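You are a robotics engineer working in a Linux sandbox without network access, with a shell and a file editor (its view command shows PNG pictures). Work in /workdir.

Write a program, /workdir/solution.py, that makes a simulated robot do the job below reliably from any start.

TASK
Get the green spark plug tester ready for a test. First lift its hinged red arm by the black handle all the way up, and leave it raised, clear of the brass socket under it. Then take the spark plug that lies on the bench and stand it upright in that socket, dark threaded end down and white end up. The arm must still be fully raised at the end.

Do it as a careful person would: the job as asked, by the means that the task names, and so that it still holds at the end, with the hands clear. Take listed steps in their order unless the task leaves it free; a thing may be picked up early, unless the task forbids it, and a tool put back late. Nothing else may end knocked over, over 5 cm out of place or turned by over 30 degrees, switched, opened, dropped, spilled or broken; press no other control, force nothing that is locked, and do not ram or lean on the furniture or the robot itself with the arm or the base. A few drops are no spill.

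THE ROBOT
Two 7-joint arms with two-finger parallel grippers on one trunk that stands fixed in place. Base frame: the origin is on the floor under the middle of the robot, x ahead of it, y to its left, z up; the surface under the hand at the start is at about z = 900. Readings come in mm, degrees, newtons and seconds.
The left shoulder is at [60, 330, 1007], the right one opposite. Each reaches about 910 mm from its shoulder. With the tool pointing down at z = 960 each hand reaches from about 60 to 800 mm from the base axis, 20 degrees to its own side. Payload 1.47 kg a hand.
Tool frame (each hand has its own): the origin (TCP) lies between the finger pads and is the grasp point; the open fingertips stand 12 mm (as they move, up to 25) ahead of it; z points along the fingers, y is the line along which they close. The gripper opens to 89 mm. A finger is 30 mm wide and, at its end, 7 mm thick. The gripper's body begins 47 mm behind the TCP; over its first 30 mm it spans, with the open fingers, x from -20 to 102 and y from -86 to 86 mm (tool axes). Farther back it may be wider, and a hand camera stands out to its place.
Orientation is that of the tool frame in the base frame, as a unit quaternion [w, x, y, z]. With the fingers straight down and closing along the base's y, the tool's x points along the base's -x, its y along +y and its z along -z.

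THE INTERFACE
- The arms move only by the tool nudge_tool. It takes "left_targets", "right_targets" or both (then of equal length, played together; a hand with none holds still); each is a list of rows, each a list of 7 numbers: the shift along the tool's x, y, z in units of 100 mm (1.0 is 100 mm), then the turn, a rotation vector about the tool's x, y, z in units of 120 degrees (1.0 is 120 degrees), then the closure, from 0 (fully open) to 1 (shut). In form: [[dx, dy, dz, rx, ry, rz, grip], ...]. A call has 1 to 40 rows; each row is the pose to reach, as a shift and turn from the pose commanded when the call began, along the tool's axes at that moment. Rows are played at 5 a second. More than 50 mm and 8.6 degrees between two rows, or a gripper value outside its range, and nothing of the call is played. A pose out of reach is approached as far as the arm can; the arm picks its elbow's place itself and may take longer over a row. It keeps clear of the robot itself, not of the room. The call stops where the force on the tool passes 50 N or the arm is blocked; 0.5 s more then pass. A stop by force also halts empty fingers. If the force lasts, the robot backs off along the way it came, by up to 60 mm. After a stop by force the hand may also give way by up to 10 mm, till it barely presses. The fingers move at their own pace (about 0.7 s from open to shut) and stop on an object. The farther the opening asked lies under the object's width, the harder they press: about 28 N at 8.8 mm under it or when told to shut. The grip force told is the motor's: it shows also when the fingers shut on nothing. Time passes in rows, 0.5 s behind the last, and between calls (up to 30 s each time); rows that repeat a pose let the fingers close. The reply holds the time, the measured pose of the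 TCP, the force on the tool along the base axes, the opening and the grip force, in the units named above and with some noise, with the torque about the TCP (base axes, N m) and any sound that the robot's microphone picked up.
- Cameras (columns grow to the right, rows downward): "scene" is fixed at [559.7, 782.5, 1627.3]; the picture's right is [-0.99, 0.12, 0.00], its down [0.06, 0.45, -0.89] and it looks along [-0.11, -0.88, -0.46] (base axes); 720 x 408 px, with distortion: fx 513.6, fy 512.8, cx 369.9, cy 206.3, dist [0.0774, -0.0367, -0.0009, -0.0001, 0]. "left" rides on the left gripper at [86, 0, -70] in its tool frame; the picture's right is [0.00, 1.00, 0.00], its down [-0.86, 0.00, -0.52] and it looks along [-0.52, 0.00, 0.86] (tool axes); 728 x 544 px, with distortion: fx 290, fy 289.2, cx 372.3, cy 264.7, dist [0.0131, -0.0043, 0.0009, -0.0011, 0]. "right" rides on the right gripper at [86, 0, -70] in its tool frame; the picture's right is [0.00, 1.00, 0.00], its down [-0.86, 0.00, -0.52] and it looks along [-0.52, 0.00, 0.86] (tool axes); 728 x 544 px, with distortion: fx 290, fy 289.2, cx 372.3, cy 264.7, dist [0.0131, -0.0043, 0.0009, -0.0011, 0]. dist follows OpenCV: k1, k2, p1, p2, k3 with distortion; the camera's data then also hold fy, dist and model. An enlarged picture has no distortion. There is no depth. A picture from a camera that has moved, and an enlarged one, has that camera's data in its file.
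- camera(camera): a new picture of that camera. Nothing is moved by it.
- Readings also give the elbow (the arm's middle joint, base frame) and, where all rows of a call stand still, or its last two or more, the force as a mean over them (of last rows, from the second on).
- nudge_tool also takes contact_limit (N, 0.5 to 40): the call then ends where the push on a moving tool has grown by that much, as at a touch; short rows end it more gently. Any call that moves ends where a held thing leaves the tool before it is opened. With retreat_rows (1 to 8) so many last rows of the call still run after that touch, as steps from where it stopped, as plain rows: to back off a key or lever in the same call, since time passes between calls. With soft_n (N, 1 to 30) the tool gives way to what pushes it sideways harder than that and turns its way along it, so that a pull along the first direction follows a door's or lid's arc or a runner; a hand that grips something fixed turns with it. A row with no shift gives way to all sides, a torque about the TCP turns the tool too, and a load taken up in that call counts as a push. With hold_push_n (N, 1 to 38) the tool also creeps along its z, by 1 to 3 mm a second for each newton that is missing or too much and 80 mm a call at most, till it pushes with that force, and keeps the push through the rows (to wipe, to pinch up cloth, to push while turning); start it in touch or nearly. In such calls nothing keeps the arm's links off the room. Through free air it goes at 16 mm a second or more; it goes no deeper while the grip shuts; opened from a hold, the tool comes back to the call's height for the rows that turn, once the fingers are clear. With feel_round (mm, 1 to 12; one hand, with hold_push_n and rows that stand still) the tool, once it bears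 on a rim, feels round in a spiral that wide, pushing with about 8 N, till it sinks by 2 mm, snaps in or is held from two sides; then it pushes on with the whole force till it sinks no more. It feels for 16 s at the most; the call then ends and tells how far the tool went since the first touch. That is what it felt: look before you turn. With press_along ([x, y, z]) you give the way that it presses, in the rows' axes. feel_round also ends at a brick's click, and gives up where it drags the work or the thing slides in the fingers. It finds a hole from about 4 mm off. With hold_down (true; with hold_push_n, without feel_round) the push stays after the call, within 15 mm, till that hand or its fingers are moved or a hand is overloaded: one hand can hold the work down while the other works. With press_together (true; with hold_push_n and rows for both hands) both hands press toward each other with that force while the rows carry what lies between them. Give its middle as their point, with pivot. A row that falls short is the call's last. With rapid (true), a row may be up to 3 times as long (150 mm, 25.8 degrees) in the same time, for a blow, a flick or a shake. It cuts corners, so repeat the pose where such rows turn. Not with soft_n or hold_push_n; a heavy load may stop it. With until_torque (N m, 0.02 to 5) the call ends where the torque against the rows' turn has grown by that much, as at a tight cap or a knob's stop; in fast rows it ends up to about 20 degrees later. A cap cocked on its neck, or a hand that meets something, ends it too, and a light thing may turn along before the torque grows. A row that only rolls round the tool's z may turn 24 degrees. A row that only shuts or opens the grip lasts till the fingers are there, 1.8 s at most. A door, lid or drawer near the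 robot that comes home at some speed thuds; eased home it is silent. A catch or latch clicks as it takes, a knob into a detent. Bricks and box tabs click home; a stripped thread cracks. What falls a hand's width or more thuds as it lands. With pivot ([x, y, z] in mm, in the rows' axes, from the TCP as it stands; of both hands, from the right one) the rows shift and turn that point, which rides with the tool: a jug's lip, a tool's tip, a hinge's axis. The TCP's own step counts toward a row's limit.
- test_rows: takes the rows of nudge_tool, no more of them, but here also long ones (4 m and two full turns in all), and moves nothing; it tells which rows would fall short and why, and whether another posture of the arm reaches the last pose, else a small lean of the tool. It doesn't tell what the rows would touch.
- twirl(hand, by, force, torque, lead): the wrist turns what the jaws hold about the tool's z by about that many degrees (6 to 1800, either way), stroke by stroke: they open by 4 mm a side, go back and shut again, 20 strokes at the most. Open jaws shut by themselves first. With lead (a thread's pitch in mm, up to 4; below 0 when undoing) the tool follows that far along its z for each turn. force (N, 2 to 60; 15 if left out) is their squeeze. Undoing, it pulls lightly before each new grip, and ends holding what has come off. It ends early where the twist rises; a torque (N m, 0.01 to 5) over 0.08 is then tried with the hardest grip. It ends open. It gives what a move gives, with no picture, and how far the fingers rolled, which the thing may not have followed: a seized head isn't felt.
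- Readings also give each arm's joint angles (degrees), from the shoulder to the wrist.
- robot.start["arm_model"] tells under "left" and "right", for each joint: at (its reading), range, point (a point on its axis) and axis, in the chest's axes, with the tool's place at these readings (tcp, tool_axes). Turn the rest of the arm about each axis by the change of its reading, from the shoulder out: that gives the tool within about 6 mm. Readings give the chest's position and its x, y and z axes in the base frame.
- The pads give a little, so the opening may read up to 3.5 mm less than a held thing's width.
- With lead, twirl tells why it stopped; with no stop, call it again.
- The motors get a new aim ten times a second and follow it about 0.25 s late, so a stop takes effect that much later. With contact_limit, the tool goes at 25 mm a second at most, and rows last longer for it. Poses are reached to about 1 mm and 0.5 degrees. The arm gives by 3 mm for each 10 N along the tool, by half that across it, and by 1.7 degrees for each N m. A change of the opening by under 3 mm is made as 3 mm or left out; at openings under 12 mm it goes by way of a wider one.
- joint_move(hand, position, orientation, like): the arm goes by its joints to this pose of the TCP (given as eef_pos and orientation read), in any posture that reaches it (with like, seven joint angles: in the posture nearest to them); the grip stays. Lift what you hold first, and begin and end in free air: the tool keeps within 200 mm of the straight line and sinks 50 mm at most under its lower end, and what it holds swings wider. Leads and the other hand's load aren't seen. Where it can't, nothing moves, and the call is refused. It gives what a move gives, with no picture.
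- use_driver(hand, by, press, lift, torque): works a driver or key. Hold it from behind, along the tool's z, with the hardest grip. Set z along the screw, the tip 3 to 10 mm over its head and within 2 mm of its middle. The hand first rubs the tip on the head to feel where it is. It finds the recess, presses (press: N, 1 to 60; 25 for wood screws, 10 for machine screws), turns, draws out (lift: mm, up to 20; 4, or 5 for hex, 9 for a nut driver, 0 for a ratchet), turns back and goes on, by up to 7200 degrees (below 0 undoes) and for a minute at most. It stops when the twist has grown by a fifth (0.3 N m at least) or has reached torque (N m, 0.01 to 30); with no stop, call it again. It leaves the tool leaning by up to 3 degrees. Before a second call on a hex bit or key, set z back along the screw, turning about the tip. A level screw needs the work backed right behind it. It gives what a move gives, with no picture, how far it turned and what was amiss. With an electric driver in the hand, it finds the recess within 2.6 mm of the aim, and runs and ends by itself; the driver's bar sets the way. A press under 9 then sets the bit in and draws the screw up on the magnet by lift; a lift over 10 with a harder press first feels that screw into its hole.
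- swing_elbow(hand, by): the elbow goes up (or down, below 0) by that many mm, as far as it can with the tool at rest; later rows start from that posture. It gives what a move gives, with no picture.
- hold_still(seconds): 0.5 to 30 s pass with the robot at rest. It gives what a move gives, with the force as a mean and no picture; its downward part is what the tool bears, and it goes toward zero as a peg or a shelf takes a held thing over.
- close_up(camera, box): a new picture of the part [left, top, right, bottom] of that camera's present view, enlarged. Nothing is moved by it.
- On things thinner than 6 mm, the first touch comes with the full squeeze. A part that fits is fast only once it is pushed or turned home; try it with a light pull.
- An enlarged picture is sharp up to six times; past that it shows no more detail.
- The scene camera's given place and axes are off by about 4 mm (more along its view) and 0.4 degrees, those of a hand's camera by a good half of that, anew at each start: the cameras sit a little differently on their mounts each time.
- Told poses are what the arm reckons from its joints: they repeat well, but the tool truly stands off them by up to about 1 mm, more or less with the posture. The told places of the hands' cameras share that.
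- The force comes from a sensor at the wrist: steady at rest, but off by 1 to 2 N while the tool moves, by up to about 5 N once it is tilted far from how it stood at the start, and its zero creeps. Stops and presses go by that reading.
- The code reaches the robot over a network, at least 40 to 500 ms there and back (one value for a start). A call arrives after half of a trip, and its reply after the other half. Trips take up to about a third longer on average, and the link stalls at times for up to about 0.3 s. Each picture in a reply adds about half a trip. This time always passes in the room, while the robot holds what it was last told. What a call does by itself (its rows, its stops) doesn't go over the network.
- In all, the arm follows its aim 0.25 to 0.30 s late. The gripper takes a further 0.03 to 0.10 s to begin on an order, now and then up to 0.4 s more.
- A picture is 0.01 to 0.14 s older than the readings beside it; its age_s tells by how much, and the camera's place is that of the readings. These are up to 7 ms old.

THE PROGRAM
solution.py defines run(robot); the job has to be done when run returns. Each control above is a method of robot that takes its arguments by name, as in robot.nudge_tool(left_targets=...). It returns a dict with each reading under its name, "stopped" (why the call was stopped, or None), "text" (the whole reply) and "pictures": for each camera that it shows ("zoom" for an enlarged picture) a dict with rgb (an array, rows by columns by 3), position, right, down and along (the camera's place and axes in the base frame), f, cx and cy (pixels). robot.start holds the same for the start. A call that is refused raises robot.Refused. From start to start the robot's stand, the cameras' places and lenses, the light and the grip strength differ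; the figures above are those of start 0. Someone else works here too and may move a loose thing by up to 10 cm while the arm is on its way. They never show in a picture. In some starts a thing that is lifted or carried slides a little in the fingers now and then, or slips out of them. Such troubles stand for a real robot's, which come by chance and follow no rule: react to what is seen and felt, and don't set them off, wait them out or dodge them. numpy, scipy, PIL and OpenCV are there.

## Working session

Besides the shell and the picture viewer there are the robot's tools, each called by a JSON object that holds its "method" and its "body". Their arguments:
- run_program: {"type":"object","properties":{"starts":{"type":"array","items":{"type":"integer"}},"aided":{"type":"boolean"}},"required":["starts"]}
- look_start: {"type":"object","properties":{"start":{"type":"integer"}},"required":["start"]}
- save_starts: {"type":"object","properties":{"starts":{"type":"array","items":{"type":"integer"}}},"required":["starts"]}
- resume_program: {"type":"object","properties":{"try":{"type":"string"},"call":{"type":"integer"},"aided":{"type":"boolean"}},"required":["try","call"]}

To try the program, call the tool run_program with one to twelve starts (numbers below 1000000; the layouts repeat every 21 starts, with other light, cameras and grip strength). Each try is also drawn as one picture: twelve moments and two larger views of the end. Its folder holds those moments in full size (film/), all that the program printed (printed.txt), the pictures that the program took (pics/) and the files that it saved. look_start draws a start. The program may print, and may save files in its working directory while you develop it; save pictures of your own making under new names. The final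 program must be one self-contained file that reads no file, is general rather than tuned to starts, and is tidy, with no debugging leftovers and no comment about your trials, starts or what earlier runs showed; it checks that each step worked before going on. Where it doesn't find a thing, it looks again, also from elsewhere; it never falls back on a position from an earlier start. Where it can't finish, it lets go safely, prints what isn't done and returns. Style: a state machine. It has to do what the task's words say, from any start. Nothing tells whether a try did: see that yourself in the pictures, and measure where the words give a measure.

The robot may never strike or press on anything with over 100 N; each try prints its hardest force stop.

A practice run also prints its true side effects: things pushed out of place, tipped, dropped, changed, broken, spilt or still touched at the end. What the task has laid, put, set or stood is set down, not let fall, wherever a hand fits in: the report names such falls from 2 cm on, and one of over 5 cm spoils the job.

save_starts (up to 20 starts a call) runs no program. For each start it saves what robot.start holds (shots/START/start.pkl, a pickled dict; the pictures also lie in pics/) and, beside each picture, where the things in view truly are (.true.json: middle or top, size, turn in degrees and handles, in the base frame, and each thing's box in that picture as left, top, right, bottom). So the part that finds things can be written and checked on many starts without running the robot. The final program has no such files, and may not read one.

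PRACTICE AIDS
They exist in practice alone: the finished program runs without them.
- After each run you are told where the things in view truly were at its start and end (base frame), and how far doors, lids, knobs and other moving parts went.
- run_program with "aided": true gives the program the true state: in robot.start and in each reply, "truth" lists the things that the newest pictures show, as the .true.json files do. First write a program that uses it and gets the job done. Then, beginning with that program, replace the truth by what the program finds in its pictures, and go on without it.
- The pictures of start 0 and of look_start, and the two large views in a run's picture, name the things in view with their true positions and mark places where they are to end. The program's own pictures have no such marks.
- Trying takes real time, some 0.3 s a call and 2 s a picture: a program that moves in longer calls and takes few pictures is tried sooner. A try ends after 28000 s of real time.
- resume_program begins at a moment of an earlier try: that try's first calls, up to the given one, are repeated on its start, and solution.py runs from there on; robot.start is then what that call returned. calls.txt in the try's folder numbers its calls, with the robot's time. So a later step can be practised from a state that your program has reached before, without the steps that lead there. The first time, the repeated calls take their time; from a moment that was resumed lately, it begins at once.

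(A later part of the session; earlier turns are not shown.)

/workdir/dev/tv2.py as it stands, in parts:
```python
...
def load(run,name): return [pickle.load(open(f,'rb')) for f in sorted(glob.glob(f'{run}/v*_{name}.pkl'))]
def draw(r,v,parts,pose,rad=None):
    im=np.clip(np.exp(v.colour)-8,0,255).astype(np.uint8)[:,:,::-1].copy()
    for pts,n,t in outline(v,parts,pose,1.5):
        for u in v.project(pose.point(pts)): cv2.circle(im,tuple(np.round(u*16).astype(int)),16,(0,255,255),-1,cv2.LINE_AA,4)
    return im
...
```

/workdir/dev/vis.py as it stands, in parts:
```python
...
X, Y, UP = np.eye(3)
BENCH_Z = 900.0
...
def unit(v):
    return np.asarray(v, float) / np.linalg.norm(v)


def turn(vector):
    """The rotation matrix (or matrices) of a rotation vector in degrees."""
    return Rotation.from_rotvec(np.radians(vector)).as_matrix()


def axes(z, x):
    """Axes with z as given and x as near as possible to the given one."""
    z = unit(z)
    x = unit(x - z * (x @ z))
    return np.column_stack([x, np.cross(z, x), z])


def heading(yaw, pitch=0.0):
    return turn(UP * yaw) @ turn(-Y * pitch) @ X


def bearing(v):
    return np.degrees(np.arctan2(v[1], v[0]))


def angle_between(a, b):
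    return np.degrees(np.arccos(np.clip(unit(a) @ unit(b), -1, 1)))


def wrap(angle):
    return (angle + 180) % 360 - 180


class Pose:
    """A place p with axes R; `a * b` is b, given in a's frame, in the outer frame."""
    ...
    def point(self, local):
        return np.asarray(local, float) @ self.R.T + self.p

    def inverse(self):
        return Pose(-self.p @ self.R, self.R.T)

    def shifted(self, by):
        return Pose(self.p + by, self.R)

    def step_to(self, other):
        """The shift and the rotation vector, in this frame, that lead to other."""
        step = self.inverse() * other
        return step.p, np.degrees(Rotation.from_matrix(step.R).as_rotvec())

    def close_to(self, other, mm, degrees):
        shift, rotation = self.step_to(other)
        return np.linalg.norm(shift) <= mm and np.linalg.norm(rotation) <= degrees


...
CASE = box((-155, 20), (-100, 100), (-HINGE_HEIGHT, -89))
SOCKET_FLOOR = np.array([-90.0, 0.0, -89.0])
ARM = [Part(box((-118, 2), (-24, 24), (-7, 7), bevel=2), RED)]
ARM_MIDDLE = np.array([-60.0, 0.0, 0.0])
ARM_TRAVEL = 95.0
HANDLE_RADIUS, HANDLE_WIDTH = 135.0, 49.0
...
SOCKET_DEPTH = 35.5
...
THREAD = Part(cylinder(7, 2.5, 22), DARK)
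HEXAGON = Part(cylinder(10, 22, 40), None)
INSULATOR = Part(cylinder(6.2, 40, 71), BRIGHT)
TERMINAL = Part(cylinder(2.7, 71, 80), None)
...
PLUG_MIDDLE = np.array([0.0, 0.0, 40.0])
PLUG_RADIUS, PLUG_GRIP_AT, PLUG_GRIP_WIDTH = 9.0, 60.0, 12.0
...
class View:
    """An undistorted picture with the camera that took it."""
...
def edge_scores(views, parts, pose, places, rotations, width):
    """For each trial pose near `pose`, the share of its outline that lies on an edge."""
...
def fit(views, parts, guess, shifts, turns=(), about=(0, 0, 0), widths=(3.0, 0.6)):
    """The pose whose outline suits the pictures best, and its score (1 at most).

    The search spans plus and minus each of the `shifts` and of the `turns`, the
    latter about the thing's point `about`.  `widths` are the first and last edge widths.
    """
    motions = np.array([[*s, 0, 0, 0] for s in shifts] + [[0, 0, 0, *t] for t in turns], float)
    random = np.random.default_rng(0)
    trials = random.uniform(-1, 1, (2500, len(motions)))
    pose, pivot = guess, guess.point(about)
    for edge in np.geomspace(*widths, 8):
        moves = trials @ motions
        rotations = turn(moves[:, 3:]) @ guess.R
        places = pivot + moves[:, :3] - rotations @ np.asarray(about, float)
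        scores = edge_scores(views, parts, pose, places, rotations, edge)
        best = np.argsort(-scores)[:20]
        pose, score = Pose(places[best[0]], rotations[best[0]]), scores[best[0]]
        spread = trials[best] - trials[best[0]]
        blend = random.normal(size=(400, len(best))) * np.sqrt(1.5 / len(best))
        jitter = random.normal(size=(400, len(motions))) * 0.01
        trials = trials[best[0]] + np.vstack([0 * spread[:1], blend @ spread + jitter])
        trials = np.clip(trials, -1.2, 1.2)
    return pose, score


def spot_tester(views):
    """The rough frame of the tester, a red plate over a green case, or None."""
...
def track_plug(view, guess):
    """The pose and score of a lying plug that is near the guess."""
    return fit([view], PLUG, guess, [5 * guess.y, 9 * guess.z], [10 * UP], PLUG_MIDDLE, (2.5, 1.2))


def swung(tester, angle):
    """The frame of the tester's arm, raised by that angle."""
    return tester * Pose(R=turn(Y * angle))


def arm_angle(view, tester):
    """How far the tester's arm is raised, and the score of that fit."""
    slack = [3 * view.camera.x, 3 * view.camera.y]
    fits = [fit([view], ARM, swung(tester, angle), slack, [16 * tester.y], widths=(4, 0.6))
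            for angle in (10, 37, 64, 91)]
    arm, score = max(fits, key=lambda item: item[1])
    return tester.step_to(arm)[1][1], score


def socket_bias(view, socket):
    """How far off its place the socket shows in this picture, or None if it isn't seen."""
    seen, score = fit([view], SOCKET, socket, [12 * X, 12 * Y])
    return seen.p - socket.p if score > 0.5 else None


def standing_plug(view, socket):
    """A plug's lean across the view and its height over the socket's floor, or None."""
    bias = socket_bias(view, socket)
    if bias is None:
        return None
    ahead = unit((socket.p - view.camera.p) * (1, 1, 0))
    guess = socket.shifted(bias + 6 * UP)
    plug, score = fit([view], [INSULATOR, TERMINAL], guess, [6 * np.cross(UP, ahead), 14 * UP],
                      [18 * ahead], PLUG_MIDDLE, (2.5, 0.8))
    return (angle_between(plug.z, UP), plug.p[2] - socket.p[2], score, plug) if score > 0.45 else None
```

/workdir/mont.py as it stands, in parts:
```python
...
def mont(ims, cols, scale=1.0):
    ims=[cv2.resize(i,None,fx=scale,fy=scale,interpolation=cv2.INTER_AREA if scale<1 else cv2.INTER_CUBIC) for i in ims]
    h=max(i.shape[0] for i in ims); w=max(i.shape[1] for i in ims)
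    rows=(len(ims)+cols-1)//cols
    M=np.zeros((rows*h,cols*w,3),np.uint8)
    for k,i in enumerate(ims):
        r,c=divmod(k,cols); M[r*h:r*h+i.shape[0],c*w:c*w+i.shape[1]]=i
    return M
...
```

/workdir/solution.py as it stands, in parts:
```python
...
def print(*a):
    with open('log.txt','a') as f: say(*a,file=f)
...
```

View /tmp/a.png

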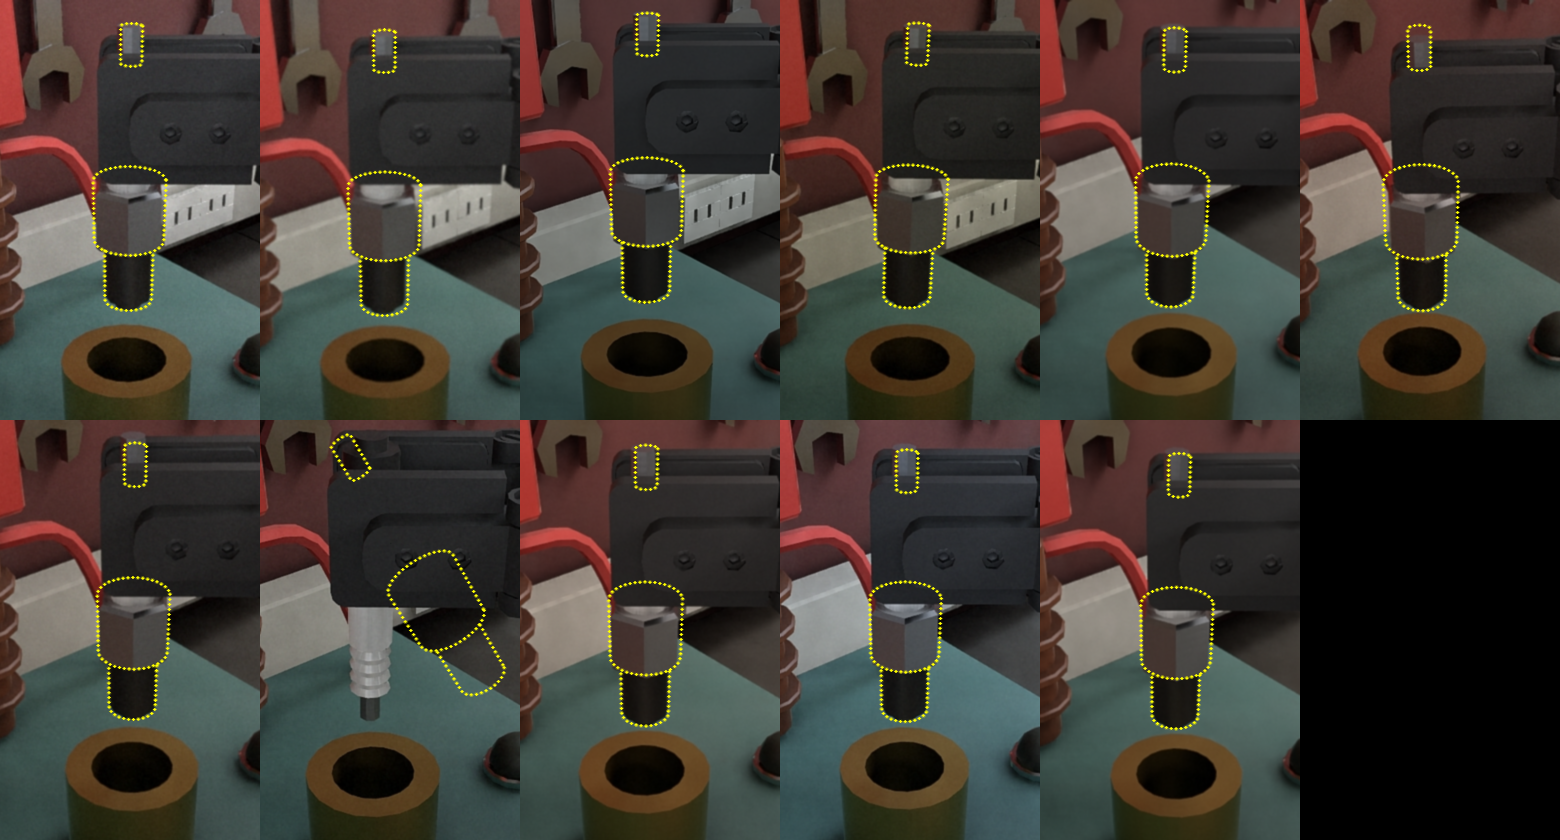

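```bash
cd /workdir && python3 - <<'E'
s=open('dev/vis.py').read()
a=s.index('    for edge in np.geomspace(*widths, 8):'); b=s.index('    return pose, score\n')
s=s[:a]+'''    for width, jitter in zip(np.geomspace(*widths, 10), np.geomspace(0.15, 0.008, 10)):
        moves = trials @ motions
        rotations = turn(moves[:, 3:]) @ guess.R
        places = pivot + moves[:, :3] - rotations @ np.asarray(about, float)
        scores = edge_scores(views, parts, pose, places, rotations, width)
        best = np.argsort(-scores)[:40]
        pose, score = Pose(places[best[0]], rotations[best[0]]), scores[best[0]]
        a, b, c = trials[random.choice(best, (3, 500))]
        bred = a + random.uniform(0, 0.7, (500, 1)) * (b - c) + random.normal(0, jitter, a.shape)
        trials = np.vstack([trials[best], np.clip(bred, -1.2, 1.2)])
'''+s[b:]
s=s.replace('slack = [3 * view.camera.x, 3 * view.camera.y]','slack = [6 * view.camera.x, 6 * view.camera.y]')
open('dev/vis.py','w').write(s)
E
cat >> dev/tv5.py <<'E'
ims=[]
for run in ('runs/009_start4','runs/009_start11','runs/009_start5'):
    r0=load(run,'plate'); tr=r0[0]['truth']; piv=np.array(tr['plug lead arm']['pivot']); sock=Pose(piv+SOCKET_FLOOR)
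    for r in load(run,'end'):
        v=View(r['pic']); q=standing_plug(v,sock); b=socket_bias(v,sock)
        ims.append(draw(r,v,[INSULATOR,TERMINAL],q[3] if q else sock.shifted(b))[:,200:530])
cv2.imwrite('/tmp/a.png',mont(ims,6,.8))
E
time python3 dev/tv5.py
```

```text
start0 T[-2.9 -0.  -1.4] 0.67 ang -0.5/0.75 94.6/0.69 94.0/0.74 94.7/0.68 end [0.53, -0.79, 0.73] end [0.14, -0.81, 0.78] no None no None
    held [-0.5 -0.2 -0.8 54.3] [0. 0. 0. 0.] bias [-0.5  0.3  0. ]
start1 T[ 1.4 -2.1 -0.2] 0.76 ang -0.4/0.78 95.0/0.70 95.5/0.77 95.1/0.71 end [0.66, -1.64, 0.74] end [0.55, 0.21, 0.73] no None no None
    held [-0.5 -1.7 -0.2 47.6] [0. 0. 0. 0.] bias [-1.4  1.3  0. ]
start2 T[-0.4 -1.6  2.7] 0.71 ang -0.7/0.76 94.9/0.73 94.7/0.74 95.0/0.73 end [0.66, -0.59, 0.71] end [0.34, -0.72, 0.78] no None no None
    held [-0.1 -0.7 -0.7 52.8] [0. 0. 0. 0.] bias [-0.8  1.1  0. ]
start3 T[ 1.  -0.1 -0.7] 0.74 ang -0.5/0.76 95.0/0.67 95.2/0.74 95.0/0.66 end [0.83, -1.36, 0.75] end [0.22, -0.02, 0.79] no None no None
    held [-0.8 -0.5 -2.2 50.5] [0.1 0.  0.2 0.4] bias [-0.2 -0.8  0. ]
start10 T[ 0.9 -0.9 -0.8] 0.65 ang -1.0/0.77 95.3/0.72 94.4/0.75 95.4/0.71 end [0.49, -0.73, 0.72] end [0.46, -0.97, 0.78] no None no None
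    held [-0.7  0.3 -0.3 55.8] [0. 0. 0. 0.] bias [-1.3 -1.4  0. ]
start11 T[ 0.2 -0.8  4.3] 0.67 ang -0.9/0.76 95.3/0.61 95.1/0.75 95.3/0.62 end [0.39, -2.67, 0.7] end [0.42, -0.02, 0.8] no None no None
    held [ 0.6 -1.6 -0.3 44.6] [0.  0.1 0.  0.2] bias [-1.8  3.5  0. ]
start4 T[-0.5  3.  -2. ] 0.74 ang -0.6/0.76 95.3/0.75 95.2/0.74 95.2/0.75 end [0.7, 0.55, 0.71] end [0.61, 0.03, 0.76] no None no None
    held [-0.8  1.  -0.5 59.2] [0. 0. 0. 0.] bias [ 0.6 -3.3  0. ]
start5 T[-0.3  0.7 -0.2] 0.72 ang -0.5/0.75 95.1/0.73 94.7/0.75 94.9/0.73 end None end [7.57, -9.93, 0.52] no None no None
    held [ 2.3  7.3  6.6 26.4] [17.1  2.2 25.7  1.9] bias [1.3 3.  0. ]
start6 T[ 3.3 -0.3  1.3] 0.74 ang -0.6/0.77 95.0/0.72 95.0/0.77
start7 T[0.6 2.6 0.8] 0.72 ang -0.8/0.77 95.2/0.74 95.8/0.74 95.1/0.74 end [0.86, -0.64, 0.72] end [0.73, -0.69, 0.79] no None no None
    held [ 0.4  0.4 -0.1 52.8] [0.1 0.1 0.3 0. ] bias [-0.7  0.7  0. ]
start8 T[-0.8  2.4 -2.7] 0.75 ang -0.5/0.77 94.6/0.73 95.7/0.77 94.6/0.72 end [0.09, -0.82, 0.74] end [0.8, -0.23, 0.74] no None no None
    held [-0.4 -0.3 -0.7 58.7] [0. 0. 0. 0.] bias [ 3.8 -2.6  0. ]
start9 T[ 1.1  2.  -1.7] 0.69 ang -0.8/0.76 95.0/0.76 96.1/0.75 95.0/0.75 end [0.03, -1.0, 0.71] end [0.28, 0.27, 0.74] no None no None
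    held [-0.6  1.  -0.7 58.1] [0. 0. 0. 0.] bias [-0.4 -2.8  0. ]
real	0m50.351s
user	0m48.519s
sys	0m2.270s
```

View /tmp/a.png

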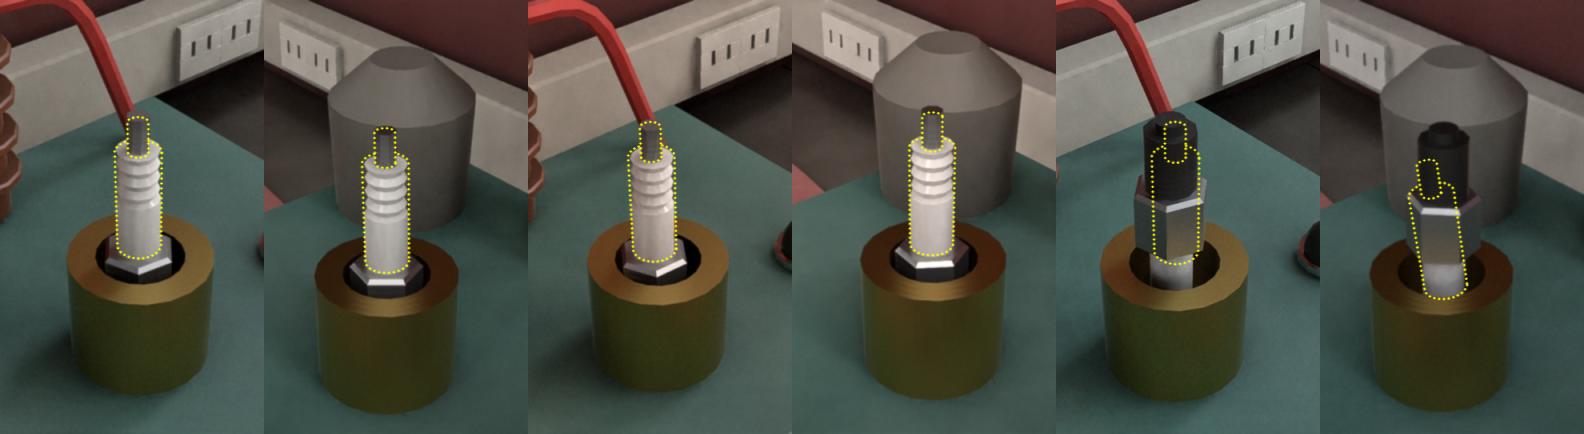

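```bash
cd /workdir && python3 - <<'E'
s=open('dev/vis.py').read()
s=s.replace("return (angle_between(plug.z, UP), plug.p[2] - socket.p[2], score, plug) if score > 0.45 else None","return plug.shifted(-bias) if score > 0.55 else None")
s=s.replace('''"""A plug's lean across the view and its height over the socket's floor, or None."""''','''"""The pose, as far as this view shows it, of a plug with its white end out of the socket."""''')
s+='''

# -------------------------------------------------------------------- motion

class Slipped(Exception):
    """What a hand held has left its fingers."""


class Blocked(Exception):
    """A hand didn't get where it was sent."""


class Hand:
    """One arm with its gripper and camera."""

    MAX_GAP = 89.0

    def __init__(self, robot, readings, name):
        self.robot, self.readings, self.name = robot, readings, name
        self.side = 1 if name == "right" else -1
        self.opening = self.MAX_GAP
        self.holding = False
        self.start_view = View(robot.start["pictures"][name])
        self.mount = self.pose.inverse() * self.start_view.camera

    @property
    def pose(self):
        w, x, y, z = self.readings[self.name + "_orientation"]
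        return Pose(self.readings[self.name + "_eef_pos"], Rotation.from_quat([x, y, z, w]).as_matrix())

    @property
    def force(self):
        return np.array(self.readings[self.name + "_ft_force"], float)

    @property
    def gap(self):
        return self.readings[self.name + "_finger_gap"]

    @property
    def wrist_roll(self):
        return self.readings[self.name + "_joint angles"][6]

    def _call(self, control, **arguments):
        """Make a call, keep its readings and tell whether it was stopped."""
        self.readings.update(control(**arguments))
        if self.holding and self.gap < self.opening + 2.5:
            self.holding = False
            raise Slipped
        return bool(self.readings["stopped"])

    def _play(self, rows, **options):
        closure = 1 - self.opening / self.MAX_GAP
        rows = [[*map(float, shift / 100), *map(float, rotation / 120), closure] for shift, rotation in rows]
        return self._call(self.robot.nudge_tool, **{self.name + "_targets": rows}, **options)

    def glide(self, *goals, step=25.0, touch=None, settle=0, start=None):
        """Go straight through the goals, `step` mm a row; tell whether a `touch` of so many N ended it."""
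        path = [start or self.pose]
        for goal in goals:
            first = path[-1]
            shift, rotation = first.step_to(goal)
            count = max(np.linalg.norm(shift) / step, np.linalg.norm(rotation) / 7, 1)
            path += [first * Pose(shift * k, turn(rotation * k))
                     for k in np.linspace(0, 1, int(np.ceil(count)) + 1)[1:]]
        path += [path[-1]] * settle
        options = {"contact_limit": touch} if touch else {}
        for i in range(0, len(path) - 1, 40):
            if self._play([path[i].step_to(pose) for pose in path[i + 1:i + 41]], **options):
                if touch:
                    return True
                raise Blocked
        if not self.pose.close_to(goals[-1], 8, 5):
            raise Blocked
        return False

    def jump(self, goal, posture):
        """Go through free air to the goal, with the joints as near the posture as may be."""
        x, y, z, w = Rotation.from_matrix(goal.R).as_quat().tolist()
        try:
            self._call(self.robot.joint_move, hand=self.name, position=goal.p.tolist(),
                       orientation=[w, x, y, z], like=[float(angle) for angle in posture])
        except self.robot.Refused:
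            self.glide(goal)
        if not self.pose.close_to(goal, 8, 5):
            raise Blocked

    def open(self, opening=MAX_GAP):
        self.opening, self.holding = opening, False
        self._play([(np.zeros(3), np.zeros(3))] * 2)

    def grasp(self, width):
        """Close on a thing of that width; tell whether that is what the fingers met."""
        self.opening = max(width - 13, 0.0)
        self._play([(np.zeros(3), np.zeros(3))] * 3)
        self.holding = abs(self.gap - width) < 3.5
        return self.holding

    def back_off(self, distance):
        self.glide(self.pose * Pose(-distance * UP), step=8)

    def wait(self, seconds):
        self._call(self.robot.hold_still, seconds=seconds)

    def look(self, camera=None):
        camera = camera or self.name
        self._call(self.robot.camera, camera=camera)
        return View(self.readings["pictures"][camera])

    def close_up(self, point, radius):
        """An enlarged picture of what lies within the radius of a point."""
        lens, local = self.start_view, (self.pose * self.mount).inverse().point(point)
        half = np.clip(lens.f[0] * radius / local[2], 46, 270) * np.array([4 / 3, 1])
        middle = np.clip(lens.centre + lens.f * local[:2] / local[2], half, lens.size - half)
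        self._call(self.robot.close_up, camera=self.name,
                   box=[int(edge) for edge in (*(middle - half), *(middle + half))])
        return View(self.readings["pictures"]["zoom"])


# ------------------------------------------------------------------- the job

# Joint angles near the wanted postures; they are the same for both arms.
HANDLE_POSTURE = (15, 10, 20, 110, -130, 55, 130)
SOCKET_POSTURE = (0, 10, 18, 108, 120, 45, -130)

# Where a right hand works and a left hand watches: the place from the socket's
# floor, then the yaw and pitch of the fingers.  They are mirrored for the left.
ARM_VIEWS = (((-200, -80, 179), 10, -8), ((-200, 50, 179), -5, -8))
CLEAR_OF_ARM = ((-220, -40, 200), 10, 0)
BEFORE_SOCKET = ((-129, -153, 90), 50, 0)
CLEAR_OF_PLUG = ((-96, -115, 100), 50, 0)
PARKED = ((-250, 300, 240), -40, 0)
WATCHING = (((-115, 96, 110), -40, -8), ((-135, 80, 100), -30, -5))

# Places from which a right hand, pointing down, looks over the bench.
SURVEYS = ((370, -50, 1240), (430, -260, 1220), (480, 80, 1260), (300, -120, 1160))

HOVER = SOCKET_DEPTH + 20
MAX_VISITS = 8


class State(Enum):
    FIND_TESTER = auto()
    MEASURE_ARM = auto()
    GRIP_HANDLE = auto()
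    RAISE_ARM = auto()
    CHECK_ARM = auto()
    FIND_PLUG = auto()
    INSPECT_PLUG = auto()
    PICK_PLUG = auto()
    CARRY_PLUG = auto()
    ALIGN_PLUG = auto()
    SEAT_PLUG = auto()
    CHECK_PLUG = auto()
    RETAKE_PLUG = auto()
    PUT_BACK_PLUG = auto()
    RECOVER = auto()
    GIVE_UP = auto()
    DONE = auto()


class Job:
    """The state machine: each state is the method of its name and returns the next state."""

    def __init__(self, robot):
        self.robot = robot
        readings = dict(robot.start)
        self.hands = [Hand(robot, readings, name) for name in ("right", "left")]
        self.worker, self.watcher = self.hands
        self.visits = Counter()
        self.tester = self.socket = None
        self.plug = None        # the plug's pose where it was last seen lying or standing
        self.held = None        # the plug's pose in the worker's frame
        self.picked_at = None   # the worker's pose when it took the plug up
        self.false_plugs = []
        self.angle = 0.0
        self.arm_raised = self.plug_stands = False

    def run(self):
        state = State.FIND_TESTER
        while state is not State.DONE:
            self.visits[state] += 1
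            if self.visits[state] > MAX_VISITS:
                state = State.GIVE_UP
            try:
                state = getattr(self, state.name.lower())()
            except (Slipped, Blocked, self.robot.Refused) as trouble:
                print(f"{state.name}: {type(trouble).__name__.lower()} {trouble}")
                state = State.DONE if state is State.GIVE_UP else State.RECOVER
        self.report()

    def report(self):
        if not self.arm_raised:
            print("Not done: the tester's arm isn't known to be fully raised.")
        if not self.plug_stands:
            print("Not done: the spark plug isn't known to stand in the socket.")
        if self.arm_raised and self.plug_stands:
            print("Done: the arm is fully raised and the spark plug stands in the socket.")

    # ---- places

    def work_near(self, place):
        """Let the hand on that side work and the other one watch."""
        self.worker, self.watcher = self.hands if place[1] < 150 else self.hands[::-1]

    def station(self, offset, yaw, pitch):
        side = self.worker.side
        return self.tester * Pose(SOCKET_FLOOR + np.multiply(offset, (1, side, 1)),
                                  axes(heading(side * yaw, pitch), UP))

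    def park_watcher(self):
        parked = self.station(*PARKED)
        if not self.watcher.pose.close_to(parked, 20, 10):
            self.watcher.jump(parked, SOCKET_POSTURE)

    def point_down(self, hand, place, toward):
        """Bring a hand to a place with its fingers down and its camera on the side `toward`."""
        shoulder = hand.side * bearing(place - (60, -330 * hand.side, 0))
        roll = np.clip(wrap(shoulder - hand.side * bearing(toward)), -170, 170)
        hand.jump(Pose(place, axes(-UP, toward)), (shoulder, 8, 0, 96, 0, 76, roll))

    def survey(self, number):
        hand = self.worker
        self.point_down(hand, np.multiply(SURVEYS[number % len(SURVEYS)], (1, hand.side, 1)), -X)
        return hand.look()

    def on_handle(self, angle, outward=0.0, aside=0.0):
        """The worker's pose with the handle between its fingertips."""
        R = axes(heading(0, 5 + 7 * angle / ARM_TRAVEL), UP)
        handle = turn(Y * angle) @ (-HANDLE_RADIUS - outward, aside, 0)
        return self.tester * Pose(handle + R @ (4, 0, -19), R)

    def over_socket(self, height):
        """The worker's pose that has the held plug upright, its tip that high over the floor."""
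        ahead = self.station(*BEFORE_SOCKET).z
        return Pose(self.socket.p + height * UP, axes(UP, -ahead)) * self.held.inverse()

    # ---- the tester's arm

    def find_tester(self):
        tries = self.visits[State.FIND_TESTER]
        if tries == 1:
            views = [View(picture) for picture in self.robot.start["pictures"].values()]
        else:
            views = [self.survey(tries - 2), self.watcher.look(), self.watcher.look("scene")]
        rough = spot_tester(views)
        if rough is None:
            return State.FIND_TESTER
        self.tester, _ = fit(views, ARM, rough, [30 * X, 30 * Y, 10 * UP], [25 * UP], ARM_MIDDLE, (6, 1))
        self.work_near(self.tester.p)
        return State.MEASURE_ARM

    def measure_arm(self):
        hand, middle = self.worker, self.tester.point(ARM_MIDDLE)
        self.park_watcher()
        hand.jump(self.station(*ARM_VIEWS[0]), HANDLE_POSTURE)
        views = [hand.close_up(middle, 110)]
        hand.glide(self.station(*ARM_VIEWS[1]))
        views.append(hand.close_up(middle, 110))
        tester, score = fit(views, ARM, self.tester, [30 * X, 30 * Y, 20 * UP], [10 * UP], ARM_MIDDLE, (6, 0.6))
        if score < 0.45:
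            return State.FIND_TESTER
        self.tester, self.socket, self.angle = tester, tester * Pose(SOCKET_FLOOR), 0.0
        return State.GRIP_HANDLE

    def grip_handle(self):
        hand, grip = self.worker, self.on_handle(self.angle)
        hand.open(80)
        hand.glide(grip * Pose((5, 0, -50)))
        if not hand.glide(grip, step=5, touch=8) and hand.grasp(HANDLE_WIDTH):
            return State.RAISE_ARM
        self.leave_handle()
        return State.MEASURE_ARM if self.angle < 5 else State.CHECK_ARM

    def swing_arm(self, goal):
        """Lead the handle along its arc, giving way to any pull; return the (outward, aside) given."""
        hand, free = self.worker, self.free_force
        give = np.zeros(2)
        last = self.on_handle(self.angle)
        count = int(abs(goal - self.angle) / 11) + 1
        for angle in np.linspace(self.angle, goal, count + 1):
            pull = (hand.force - free) @ swung(self.tester, self.angle).R
            give += np.clip((-pull[0] / 5, pull[1] / 7), -4, 4)
            pose = self.on_handle(angle, *give)
            hand.glide(self.on_handle((self.angle + angle) / 2, *give), pose, step=7, settle=2, start=last)
            self.angle, last = angle, pose
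        return give

    def raise_arm(self):
        give = self.swing_arm(max(self.angle, ARM_TRAVEL - 11))
        arc = [self.on_handle(self.angle + more, *give) for more in range(0, 25, 4)]
        self.worker.glide(*arc[1:], step=2, touch=6, start=arc[0])
        self.leave_handle()
        return State.CHECK_ARM

    def leave_handle(self):
        self.worker.open(80)
        self.worker.back_off(60)
        self.worker.glide(self.station(*CLEAR_OF_ARM), step=20)

    def check_arm(self):
        self.park_watcher()
        for hand in (self.watcher, self.worker):
            angle, score = arm_angle(hand.close_up(self.tester.point((-40, 0, 50)), 125), self.tester)
            if score > 0.5:
                break
        else:
            self.worker.jump(self.station(*ARM_VIEWS[self.visits[State.CHECK_ARM] % 2]), HANDLE_POSTURE)
            return State.CHECK_ARM
        self.angle, self.arm_raised = angle, angle > ARM_TRAVEL - 3
        if self.arm_raised:
            return State.DONE if self.plug_stands else State.FIND_PLUG
        self.work_near(self.tester.p)
        self.park_watcher()
        self.worker.jump(self.station(*CLEAR_OF_ARM), HANDLE_POSTURE)
        return State.GRIP_HANDLE

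    # ---- the plug

    def plugs_in(self, view, low, high):
        """The likely plugs that a picture shows between two corners of the bench."""
        found = spot_plugs(view, BENCH_Z, low, high, hidden=self.tester.point(CASE))
        return [pose for score, pose in found if score > 0.85]

    def find_plug(self):
        self.park_watcher()
        for number in range(len(SURVEYS)):
            for plug in self.plugs_in(self.survey(number), (180, -520), (self.tester.p[0], 520)):
                if all(np.linalg.norm(plug.p - other.p) > 20 for other in self.false_plugs):
                    self.plug = plug
                    return State.INSPECT_PLUG
        return State.GIVE_UP

    def inspect_plug(self):
        middle = self.plug.point(PLUG_MIDDLE)
        self.point_down(self.worker, self.plug.p + 130 * UP, self.plug.z)
        plugs = self.plugs_in(self.worker.look(), middle - 160, middle + 160)
        if not plugs:
            self.false_plugs.append(self.plug)
            return State.FIND_PLUG
        expected, self.plug = self.plug, plugs[0]
        return State.PICK_PLUG if self.plug.close_to(expected, 25, 20) else State.INSPECT_PLUG

    def still_there(self):
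        plug, score = track_plug(self.worker.look(), self.plug)
        return score > 0.5 and plug.close_to(self.plug, 7, 6)

    def pick_plug(self):
        hand = self.worker
        grip = Pose(self.plug.point((0, 0, PLUG_GRIP_AT)), axes(-UP, self.plug.z))
        hand.open(36)
        hand.glide(grip.shifted(55 * UP))
        if not self.still_there():
            return State.INSPECT_PLUG
        if not hand.glide(grip.shifted(28 * UP), step=5, touch=5):
            hand.glide(grip.shifted(6 * UP), step=2, touch=4)
        if hand.pose.p[2] < grip.p[2] + 21:
            hand.glide(Pose((*grip.p[:2], hand.pose.p[2] + 2), grip.R))
            if self.still_there() and hand.grasp(PLUG_GRIP_WIDTH):
                self.picked_at = hand.pose
                reach = hand.pose.p[2] - self.plug.p[2]
                self.held = Pose((-PLUG_GRIP_AT, 0, reach), axes(X, -UP))
                return State.CARRY_PLUG
        hand.open(36)
        hand.glide(hand.pose.shifted(90 * UP), step=15)
        return State.INSPECT_PLUG

    def carry_plug(self):
        hand = self.worker
        hand.glide(hand.pose.shifted(110 * UP), step=20)
        while hand.wrist_roll > 20:
            hand.glide(hand.pose * Pose(R=turn(-60 * hand.side * UP)))
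        hand.jump(self.station(*BEFORE_SOCKET), SOCKET_POSTURE)
        self.sight_socket()
        self.watcher.glide(self.station(*WATCHING[0]))
        hover = self.over_socket(HOVER)
        hand.glide(hover * Pose(-80 * UP), hover, step=20)
        return State.ALIGN_PLUG

    def sight_socket(self):
        """Correct the socket's place across the fingers by sighting it past the held plug."""
        tool, view = self.worker.pose, self.worker.look()
        plug, score = fit([view], [INSULATOR, TERMINAL], tool * self.held, [8 * tool.x, 7 * tool.y, 8 * tool.z])
        bias = socket_bias(view, self.socket)
        if bias is not None and score > 0.3:
            self.socket = self.socket.shifted((bias - (plug.p - tool.p)) @ tool.y * tool.y)

    def measure_held(self):
        """Find from the side how the plug sits in the fingers; tell whether it was seen."""
        view = self.watcher.close_up(self.socket.p + 70 * UP, 85)
        tool, bias = self.worker.pose, socket_bias(view, self.socket)
        if bias is None:
            return False
        plug, score = fit([view], [THREAD, HEXAGON, TERMINAL], (tool * self.held).shifted(bias),
                          [14 * tool.x, 10 * tool.z], [25 * tool.y], (0, 0, PLUG_GRIP_AT))
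        if score > 0.36:
            self.held = tool.inverse() * plug.shifted(-bias)
        return score > 0.36

    def align_plug(self):
        hand, misses = self.worker, 0
        for _ in range(5):
            if not self.measure_held():
                misses += 1
                if misses == len(WATCHING):
                    break
                self.watcher.glide(self.station(*WATCHING[misses]))
                continue
            hover = self.over_socket(HOVER)
            if hand.pose.close_to(hover, 5, 3):
                return State.SEAT_PLUG
            hand.glide(hover, step=8)
        return State.PUT_BACK_PLUG

    def seat_plug(self):
        hand, tries = self.worker, self.visits[State.SEAT_PLUG]
        aside = hand.pose.y * (0, 0, 2.5, -2.5)[(tries - 1) % 4]
        path = [self.over_socket(height).shifted(aside) for height in (HOVER - 10, 6, -6)]
        if not hand.glide(*path[:2], step=4, touch=4):
            hand.glide(path[2], step=1, touch=3)
        if (hand.pose * self.held).p[2] > self.socket.p[2] + 5:
            hand.glide(hand.pose.shifted(5 * UP), self.over_socket(HOVER), step=8)
            return State.ALIGN_PLUG
        hand.open(40)
        hand.back_off(40)
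        return State.CHECK_PLUG

    def check_plug(self):
        self.worker.glide(self.station(*CLEAR_OF_PLUG))
        self.worker.open()
        self.watcher.glide(self.station(*WATCHING[(self.visits[State.CHECK_PLUG] - 1) % 2]))
        seen = [standing_plug(hand.close_up(self.socket.p + 50 * UP, 65), self.socket) for hand in self.hands]
        if None in seen:
            return State.CHECK_PLUG if any(seen) else State.FIND_PLUG
        axis = unit(seen[0].z + seen[1].z - UP)
        tip = (seen[0].p + seen[1].p - self.socket.p) * (1, 1, 0) + (seen[0].p + seen[1].p) * (0, 0, 0.5)
        self.plug = Pose(tip, axes(axis, X))
        self.plug_stands = angle_between(axis, UP) < 5 and tip[2] < self.socket.p[2] + 5
        return State.CHECK_ARM if self.plug_stands else State.RETAKE_PLUG

    def retake_plug(self):
        """Take a plug that leans or sits high in the socket by its white end and lift it out."""
        hand, R = self.worker, self.station(*BEFORE_SOCKET).R
        self.held = Pose((-PLUG_GRIP_AT, 0, 15), axes(X, -UP))
        grip = Pose(self.plug.point((0, 0, PLUG_GRIP_AT)) - 15 * R[:, 2], R)
        hand.open(40)
        hand.glide(grip * Pose(-45 * UP))
        if hand.glide(grip, step=5, touch=4) or not hand.grasp(PLUG_GRIP_WIDTH):
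            hand.open(40)
            hand.back_off(40)
            return State.CHECK_PLUG
        hand.glide(hand.pose.shifted(40 * UP), self.over_socket(HOVER), step=5)
        return State.ALIGN_PLUG

    def put_back_plug(self):
        """Lay the held plug down where it was taken from."""
        hand, place = self.worker, self.picked_at
        if hand.pose.z[2] > -0.9:
            hand.glide(hand.pose.shifted(max(self.socket.p[2] + 115 - hand.pose.p[2], 0) * UP), step=10)
            hand.glide(self.station(*BEFORE_SOCKET))
            self.park_watcher()
        self.point_down(hand, place.p + 110 * UP, place.x)
        hand.glide(place.shifted(40 * UP))
        hand.glide(place.shifted(-8 * UP), step=3, touch=4)
        hand.open(36)
        hand.glide(hand.pose.shifted(110 * UP), step=15)
        return State.FIND_PLUG

    # ---- when something goes wrong

    def let_go(self):
        """Put down what the worker holds and draw the hand back."""
        hand = self.worker
        if hand.holding and self.arm_raised:
            self.put_back_plug()
            return
        if hand.holding:
            self.swing_arm(0)
        hand.open(max(hand.gap + 25, 40))
        hand.back_off(60)

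    def recover(self):
        hand = self.worker
        at_socket = self.arm_raised and np.linalg.norm(hand.pose.p - self.socket.p) < 140 and not hand.holding
        self.let_go()
        if self.socket is None:
            return State.FIND_TESTER
        if not self.arm_raised or self.plug_stands:
            return State.CHECK_ARM
        return State.CHECK_PLUG if at_socket else State.FIND_PLUG

    def give_up(self):
        self.let_go()
        return State.DONE


def run(robot):
    Job(robot).run()
'''
s=s.replace('''        hand.glide(grip * Pose((5, 0, -50)))
''','''        hand.glide(grip * Pose((5, 0, -50)), settle=3)
        self.free_force = hand.force
''').replace('''        self.angle = 0.0
        self.arm_raised''','''        self.angle = 0.0
        self.free_force = None  # what the worker's wrist reads beside the handle, touching nothing
        self.arm_raised''')
open('dev/clean.py','w').write(s)
E
cat > dev/harness.py <<'E'


# ======================= DEV HARNESS =======================
import pickle, builtins, time, traceback
np.set_printoptions(precision=1, suppress=True, linewidth=200)
_G = dict(job=None, n=0, truth={}, state='')
def L(*a):
    with open('log.txt', 'a') as f: builtins.print(*a, file=f)
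def _truth():
    T = _G['truth']; s = ''
    if 'spark plug' in T: t = T['spark plug']; s += f" plug {t['centre']} {t['yaw']} {t['tilt']}"
    if 'plug lead arm' in T: s += f" arm {T['plug lead arm']['now']}"
    return s
_call0 = Hand._call
def _call(self, control, **kw):
    def ctl(**k):
        r = control(**k); h = self.name
        for t in r.get('truth', []): _G['truth'][t['name']] = t
        nm = getattr(control, '__name__', '?')
        if r.get('pictures'):
            _G['n'] += 1
            pic = list(r['pictures'].values())[0]
            pickle.dump(dict(pic=pic, truth=dict(_G['truth']), hand=k.get('camera'), pose={x.name: (x.pose.p, x.pose.R) for x in _G['job'].hands}), open(f"v{_G['n']:02d}_{_G['state'].lower()}.pkl", 'wb'))
            L(f"{r['clock']:6.1f}   pic v{_G['n']:02d} {k.get('camera')}", _truth())
        else:
            L(f"{r['clock']:6.1f}   {'jump' if 'position' in k else 'rows'} {h[0]}", r[h + '_eef_pos'], 'F', r[h + '_ft_force'], 'gap', r[h + '_finger_gap'], [round(v) for v in r[h + '_joint angles']], _truth(), (r['stopped'] or '')[:90])
        return r
    try: return _call0(self, ctl, **kw)
    except self.robot.Refused as e: L('   REFUSED', str(e)[:200]); raise
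Hand._call = _call
_fit0 = fit
def fit(views, parts, guess, *a, **k):
    P, s = _fit0(views, parts, guess, *a, **k)
    if not _G.get('quiet'): L('      fit', len(parts), f'{s:.2f}', P.p, 'd', P.p - guess.p, 'turn', guess.step_to(P)[1])
    return P, s
_spot0 = spot_plugs
def spot_plugs(*a, **k):
    _G['quiet'] = 1; r = _spot0(*a, **k); _G['quiet'] = 0
    L('      spot', ' | '.join(f'{s:.2f} {P.point(PLUG_MIDDLE)} {bearing(P.z):.0f}' for s, P in r[:3])); return r
_ang0 = arm_angle
def arm_angle(*a):
    _G['quiet'] = 1; r = _ang0(*a); _G['quiet'] = 0; L('      angle', np.round(r, 2).tolist()); return r
def _wrap(st):
    f = getattr(Job, st.name.lower())
    def g(self):
        _G['state'] = st.name; _G['seq'].append(st.name); L(st.name)
        r = f(self)
        if st.name == 'ALIGN_PLUG': L('      held', self.held.p, 'tilt', round(np.degrees(np.arcsin(self.held.z[2])), 1), 'socket', self.socket.p)
        return r
    setattr(Job, st.name.lower(), g)
for _s in State:
    if _s is not State.DONE: _wrap(_s)
NORMAL = 'FIND_TESTER MEASURE_ARM GRIP_HANDLE RAISE_ARM CHECK_ARM FIND_PLUG INSPECT_PLUG PICK_PLUG CARRY_PLUG ALIGN_PLUG SEAT_PLUG CHECK_PLUG CHECK_ARM'.split()
def hook(job): pass
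def run(robot):
    _G.update(n=0, truth={t['name']: t for t in robot.start.get('truth', [])}, seq=[])
    job = _G['job'] = Job(robot); hook(job)
    try: job.run()
    finally:
        print('normal' if _G['seq'] == NORMAL else ' '.join(s.lower().replace('_plug', '') for s in _G['seq']), round(job.worker.readings['clock']))
E
cat > dev/build.sh <<'E'
#!/bin/bash
cd /workdir; if [ "$1" = clean ]; then cp dev/clean.py solution.py; else cat dev/clean.py dev/harness.py "$@" > solution.py; fi; python3 -m py_compile solution.py
E
chmod +x dev/build.sh && dev/build.sh && wc -l dev/clean.py
```

```text
818 dev/clean.py
```

{"method": "run_program", "body": {"starts": [0,1], "aided": true}}

```text
start 0: the program crashed; ended at 9 s after 3 calls; force stops 0; side effects: plug tester lead was not taken as far as it goes; picture: runs/010_start0/film.png
truly, at the start (base frame, mm): plug lead arm middle [742.0, 0.0, 1108.0], turned to -0.0 degrees (shut 0.0, open 95.0); spark plug middle [350.0, 40.0, 909.0], turned 0.0 degrees; plug tester socket top [720.0, 0.0, 1020.0], turned -90.0 degrees
truly, at the end (base frame, mm): plug lead arm middle [742.0, 0.0, 1108.0], turned to -0.0 degrees (shut 0.0, open 95.0); spark plug middle [350.0, 40.0, 909.0], turned 0.0 degrees; plug tester socket top [720.0, 0.0, 1020.0], turned -90.0 degrees; spark test button middle [647.0, -70.0, 945.0], slid to -0.0 (shut 0.0, open 5.0); tail bulb middle [550.0, -200.0, 925.0], turned 0.0 degrees; plug blast button middle [647.0, 70.0, 945.0], slid to -0.0 (shut 0.0, open 5.0); bolt middle [516.0, -241.0, 906.0], turned -16.0 degrees; amber bulb middle [550.0, -310.0, 925.0], turned 0.0 degrees; steel parts tray middle [550.0, 320.0, 910.0], turned -90.0 degrees; bulb tester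 dial middle [656.0, -310.0, 955.0], turned to 0.0 degrees (shut 0.0, open 120.0); bolt middle [537.0, -379.0, 906.0], turned -40.0 degrees; tank sealer tin middle [823.0, 316.0, 1500.0], turned -83.0 degrees; carburettor middle [533.0, 581.0, 941.0], turned -91.0 degrees; gearwheel middle [409.0, 556.0, 914.0], turned 107.0 degrees; bulb test button middle [657.0, -410.0, 945.0], slid to -0.0 (shut 0.0, open 5.0)
truly, parts that move: plug lead arm turns from 0 (shut) to 95 (open) degrees: -0 at the start, -0 to -0 on the way, -0 at the end; plug blast button slides from 0 (shut) to 5 (open) mm: -0 at the start, -0 to -0 on the way, -0 at the end; spark test button slides from 0 (shut) to 5 (open) mm: -0 at the start, -0 to -0 on the way, -0 at the end; bulb tester dial turns from 0 (shut) to 120 (open) degrees: 0 at the start, 0 to 0 on the way, 0 at the end; bulb test button slides from 0 (shut) to 5 (open) mm: -0 at the start, -0 to -0 on the way, -0 at the end
find_tester measure_arm 9
Traceback (most recent call last):
  File "solution.py", line 876, in run
    try: job.run()
         ~~~~~~~^^
  File "solution.py", line 505, in run
    state = getattr(self, state.name.lower())()
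  File "solution.py", line 865, in g
    r = f(self)
  File "solution.py", line 576, in measure_arm
    views = [hand.close_up(middle, 110)]
             ~~~~~~~~~~~~~^^^^^^^^^^^^^
  File "solution.py", line 433, in close_up
    self._call(self.robot.close_up, camera=self.name,
    ~~~~~~~~~~^^^^^^^^^^^^^^^^^^^^^^^^^^^^^^^^^^^^^^^
  File "solution.py", line 846, in _call
    try: return _call0(self, ctl, **kw)
                ~~~~~~^^^^^^^^^^^^^^^^^
  File "solution.py", line 364, in _call
    self.readings.update(control(**arguments))
                         ~~~~~~~^^^^^^^^^^^^^
  File "solution.py", line 842, in ctl
    L(f"{r['clock']:6.1f}   pic v{_G['n']:02d} {k.get('camera')}", _truth())
         ~^^^^^^^^^
KeyError: 'clock'

start 1: the program crashed; ended at 9 s after 3 calls; force stops 0; side effects: plug tester lead was not taken as far as it goes; picture: runs/010_start1/film.png
truly, at the start (base frame, mm): plug lead arm middle [792.0, 0.0, 1108.0], turned to -0.0 degrees (shut 0.0, open 95.0); spark plug middle [400.0, 40.0, 909.0], turned 0.0 degrees; plug tester socket top [770.0, 0.0, 1020.0], turned -90.0 degrees
truly, at the end (base frame, mm): plug lead arm middle [792.0, 0.0, 1108.0], turned to -0.0 degrees (shut 0.0, open 95.0); spark plug middle [400.0, 40.0, 909.0], turned 0.0 degrees; plug tester socket top [770.0, 0.0, 1020.0], turned -90.0 degrees; spark test button middle [697.0, -70.0, 945.0], slid to -0.0 (shut 0.0, open 5.0); tail bulb middle [600.0, -200.0, 925.0], turned 0.0 degrees; plug blast button middle [697.0, 70.0, 945.0], slid to -0.0 (shut 0.0, open 5.0); bolt middle [566.0, -241.0, 906.0], turned -16.0 degrees; amber bulb middle [600.0, -310.0, 925.0], turned 0.0 degrees; bulb tester dial middle [706.0, -310.0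, 955.0], turned to 0.0 degrees (shut 0.0, open 120.0); steel parts tray middle [600.0, 320.0, 910.0], turned -90.0 degrees; bolt middle [587.0, -379.0, 906.0], turned -40.0 degrees; tank sealer tin middle [873.0, 316.0, 1500.0], turned -83.0 degrees; carburettor middle [583.0, 581.0, 941.0], turned -91.0 degrees; gearwheel middle [459.0, 556.0, 914.0], turned 107.0 degrees; bulb test button middle [707.0, -410.0, 945.0], slid to -0.0 (shut 0.0, open 5.0)
truly, parts that move: plug lead arm turns from 0 (shut) to 95 (open) degrees: -0 at the start, -0 to -0 on the way, -0 at the end; plug blast button slides from 0 (shut) to 5 (open) mm: -0 at the start, -0 to -0 on the way, -0 at the end; spark test button slides from 0 (shut) to 5 (open) mm: -0 at the start, -0 to -0 on the way, -0 at the end; bulb tester dial turns from 0 (shut) to 120 (open) degrees: 0 at the start, 0 to 0 on the way, 0 at the end; bulb test button slides from 0 (shut) to 5 (open) mm: -0 at the start, -0 to -0 on the way, -0 at the end
find_tester measure_arm 9
Traceback (most recent call last):
  File "solution.py", line 876, in run
    try: job.run()
         ~~~~~~~^^
  File "solution.py", line 505, in run
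    state = getattr(self, state.name.lower())()
  File "solution.py", line 865, in g
    r = f(self)
  File "solution.py", line 576, in measure_arm
    views = [hand.close_up(middle, 110)]
             ~~~~~~~~~~~~~^^^^^^^^^^^^^
  File "solution.py", line 433, in close_up
    self._call(self.robot.close_up, camera=self.name,
    ~~~~~~~~~~^^^^^^^^^^^^^^^^^^^^^^^^^^^^^^^^^^^^^^^
  File "solution.py", line 846, in _call
    try: return _call0(self, ctl, **kw)
                ~~~~~~^^^^^^^^^^^^^^^^^
  File "solution.py", line 364, in _call
    self.readings.update(control(**arguments))
                         ~~~~~~~^^^^^^^^^^^^^
  File "solution.py", line 842, in ctl
    L(f"{r['clock']:6.1f}   pic v{_G['n']:02d} {k.get('camera')}", _truth())
         ~^^^^^^^^^
KeyError: 'clock'
```

```bash
cd /workdir && sed -i "s/L(f\"{r\['clock'\]:6.1f}   pic/L(f\"         pic/" dev/harness.py && dev/build.sh
```

```text
(no output)
```

{"method": "run_program", "body": {"starts": [4], "aided": true}}

```text
start 4: the program ran to its end; ended at 107 s after 52 calls; force stops 0; side effects: none; picture: runs/011_start4/film.png
truly, at the start (base frame, mm): plug lead arm middle [792.0, 0.0, 1108.0], turned to -0.0 degrees (shut 0.0, open 95.0); spark plug middle [400.0, 40.0, 909.0], turned 0.0 degrees; plug tester socket top [770.0, 0.0, 1020.0], turned -90.0 degrees
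truly, at the end (base frame, mm): plug lead arm middle [865.0, 0.0, 1177.0], turned to 95.0 degrees (shut 0.0, open 95.0); spark plug middle [770.0, 0.0, 1060.0], turned 19.0 degrees; plug tester socket top [770.0, 0.0, 1020.0], turned -90.0 degrees; spark test button middle [697.0, -70.0, 945.0], slid to -0.0 (shut 0.0, open 5.0); tail bulb middle [600.0, -200.0, 925.0], turned 0.0 degrees; plug blast button middle [697.0, 70.0, 945.0], slid to -0.0 (shut 0.0, open 5.0); bulb tester dial middle [706.0, -310.0, 955.0], turned to 0.0 degrees (shut 0.0, open 120.0); bolt middle [566.0, -241.0, 906.0], turned -16.0 degrees; amber bulb middle [600.0, -310.0, 925.0], turned 0.0 degrees; bulb test button middle [707.0, -410.0, 945.0], slid to -0.0 (shut 0.0, open 5.0); bolt middle [587.0, -379.0, 906.0], turned -40.0 degrees; spanner middle [1023.0, -150.0, 1207.0], turned 180.0 degrees; steel parts tray middle [600.0, 320.0, 910.0], turned -90.0 degrees; spanner middle [1023.0, -293.0, 1207.0], turned 180.0 degrees; tank sealer tin middle [873.0, 316.0, 1500.0], turned -83.0 degrees; carburettor middle [583.0, 581.0, 941.0], turned -91.0 degrees
truly, parts that move: plug lead arm turns from 0 (shut) to 95 (open) degrees: -0 at the start, -0 to 95 on the way, 95 at the end; plug blast button slides from 0 (shut) to 5 (open) mm: -0 at the start, -0 to -0 on the way, -0 at the end; spark test button slides from 0 (shut) to 5 (open) mm: -0 at the start, -0 to -0 on the way, -0 at the end; bulb tester dial turns from 0 (shut) to 120 (open) degrees: 0 at the start, 0 to 0 on the way, 0 at the end; bulb test button slides from 0 (shut) to 5 (open) mm: -0 at the start, -0 to -0 on the way, -0 at the end
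Done: the arm is fully raised and the spark plug stands in the socket.
normal 106
```

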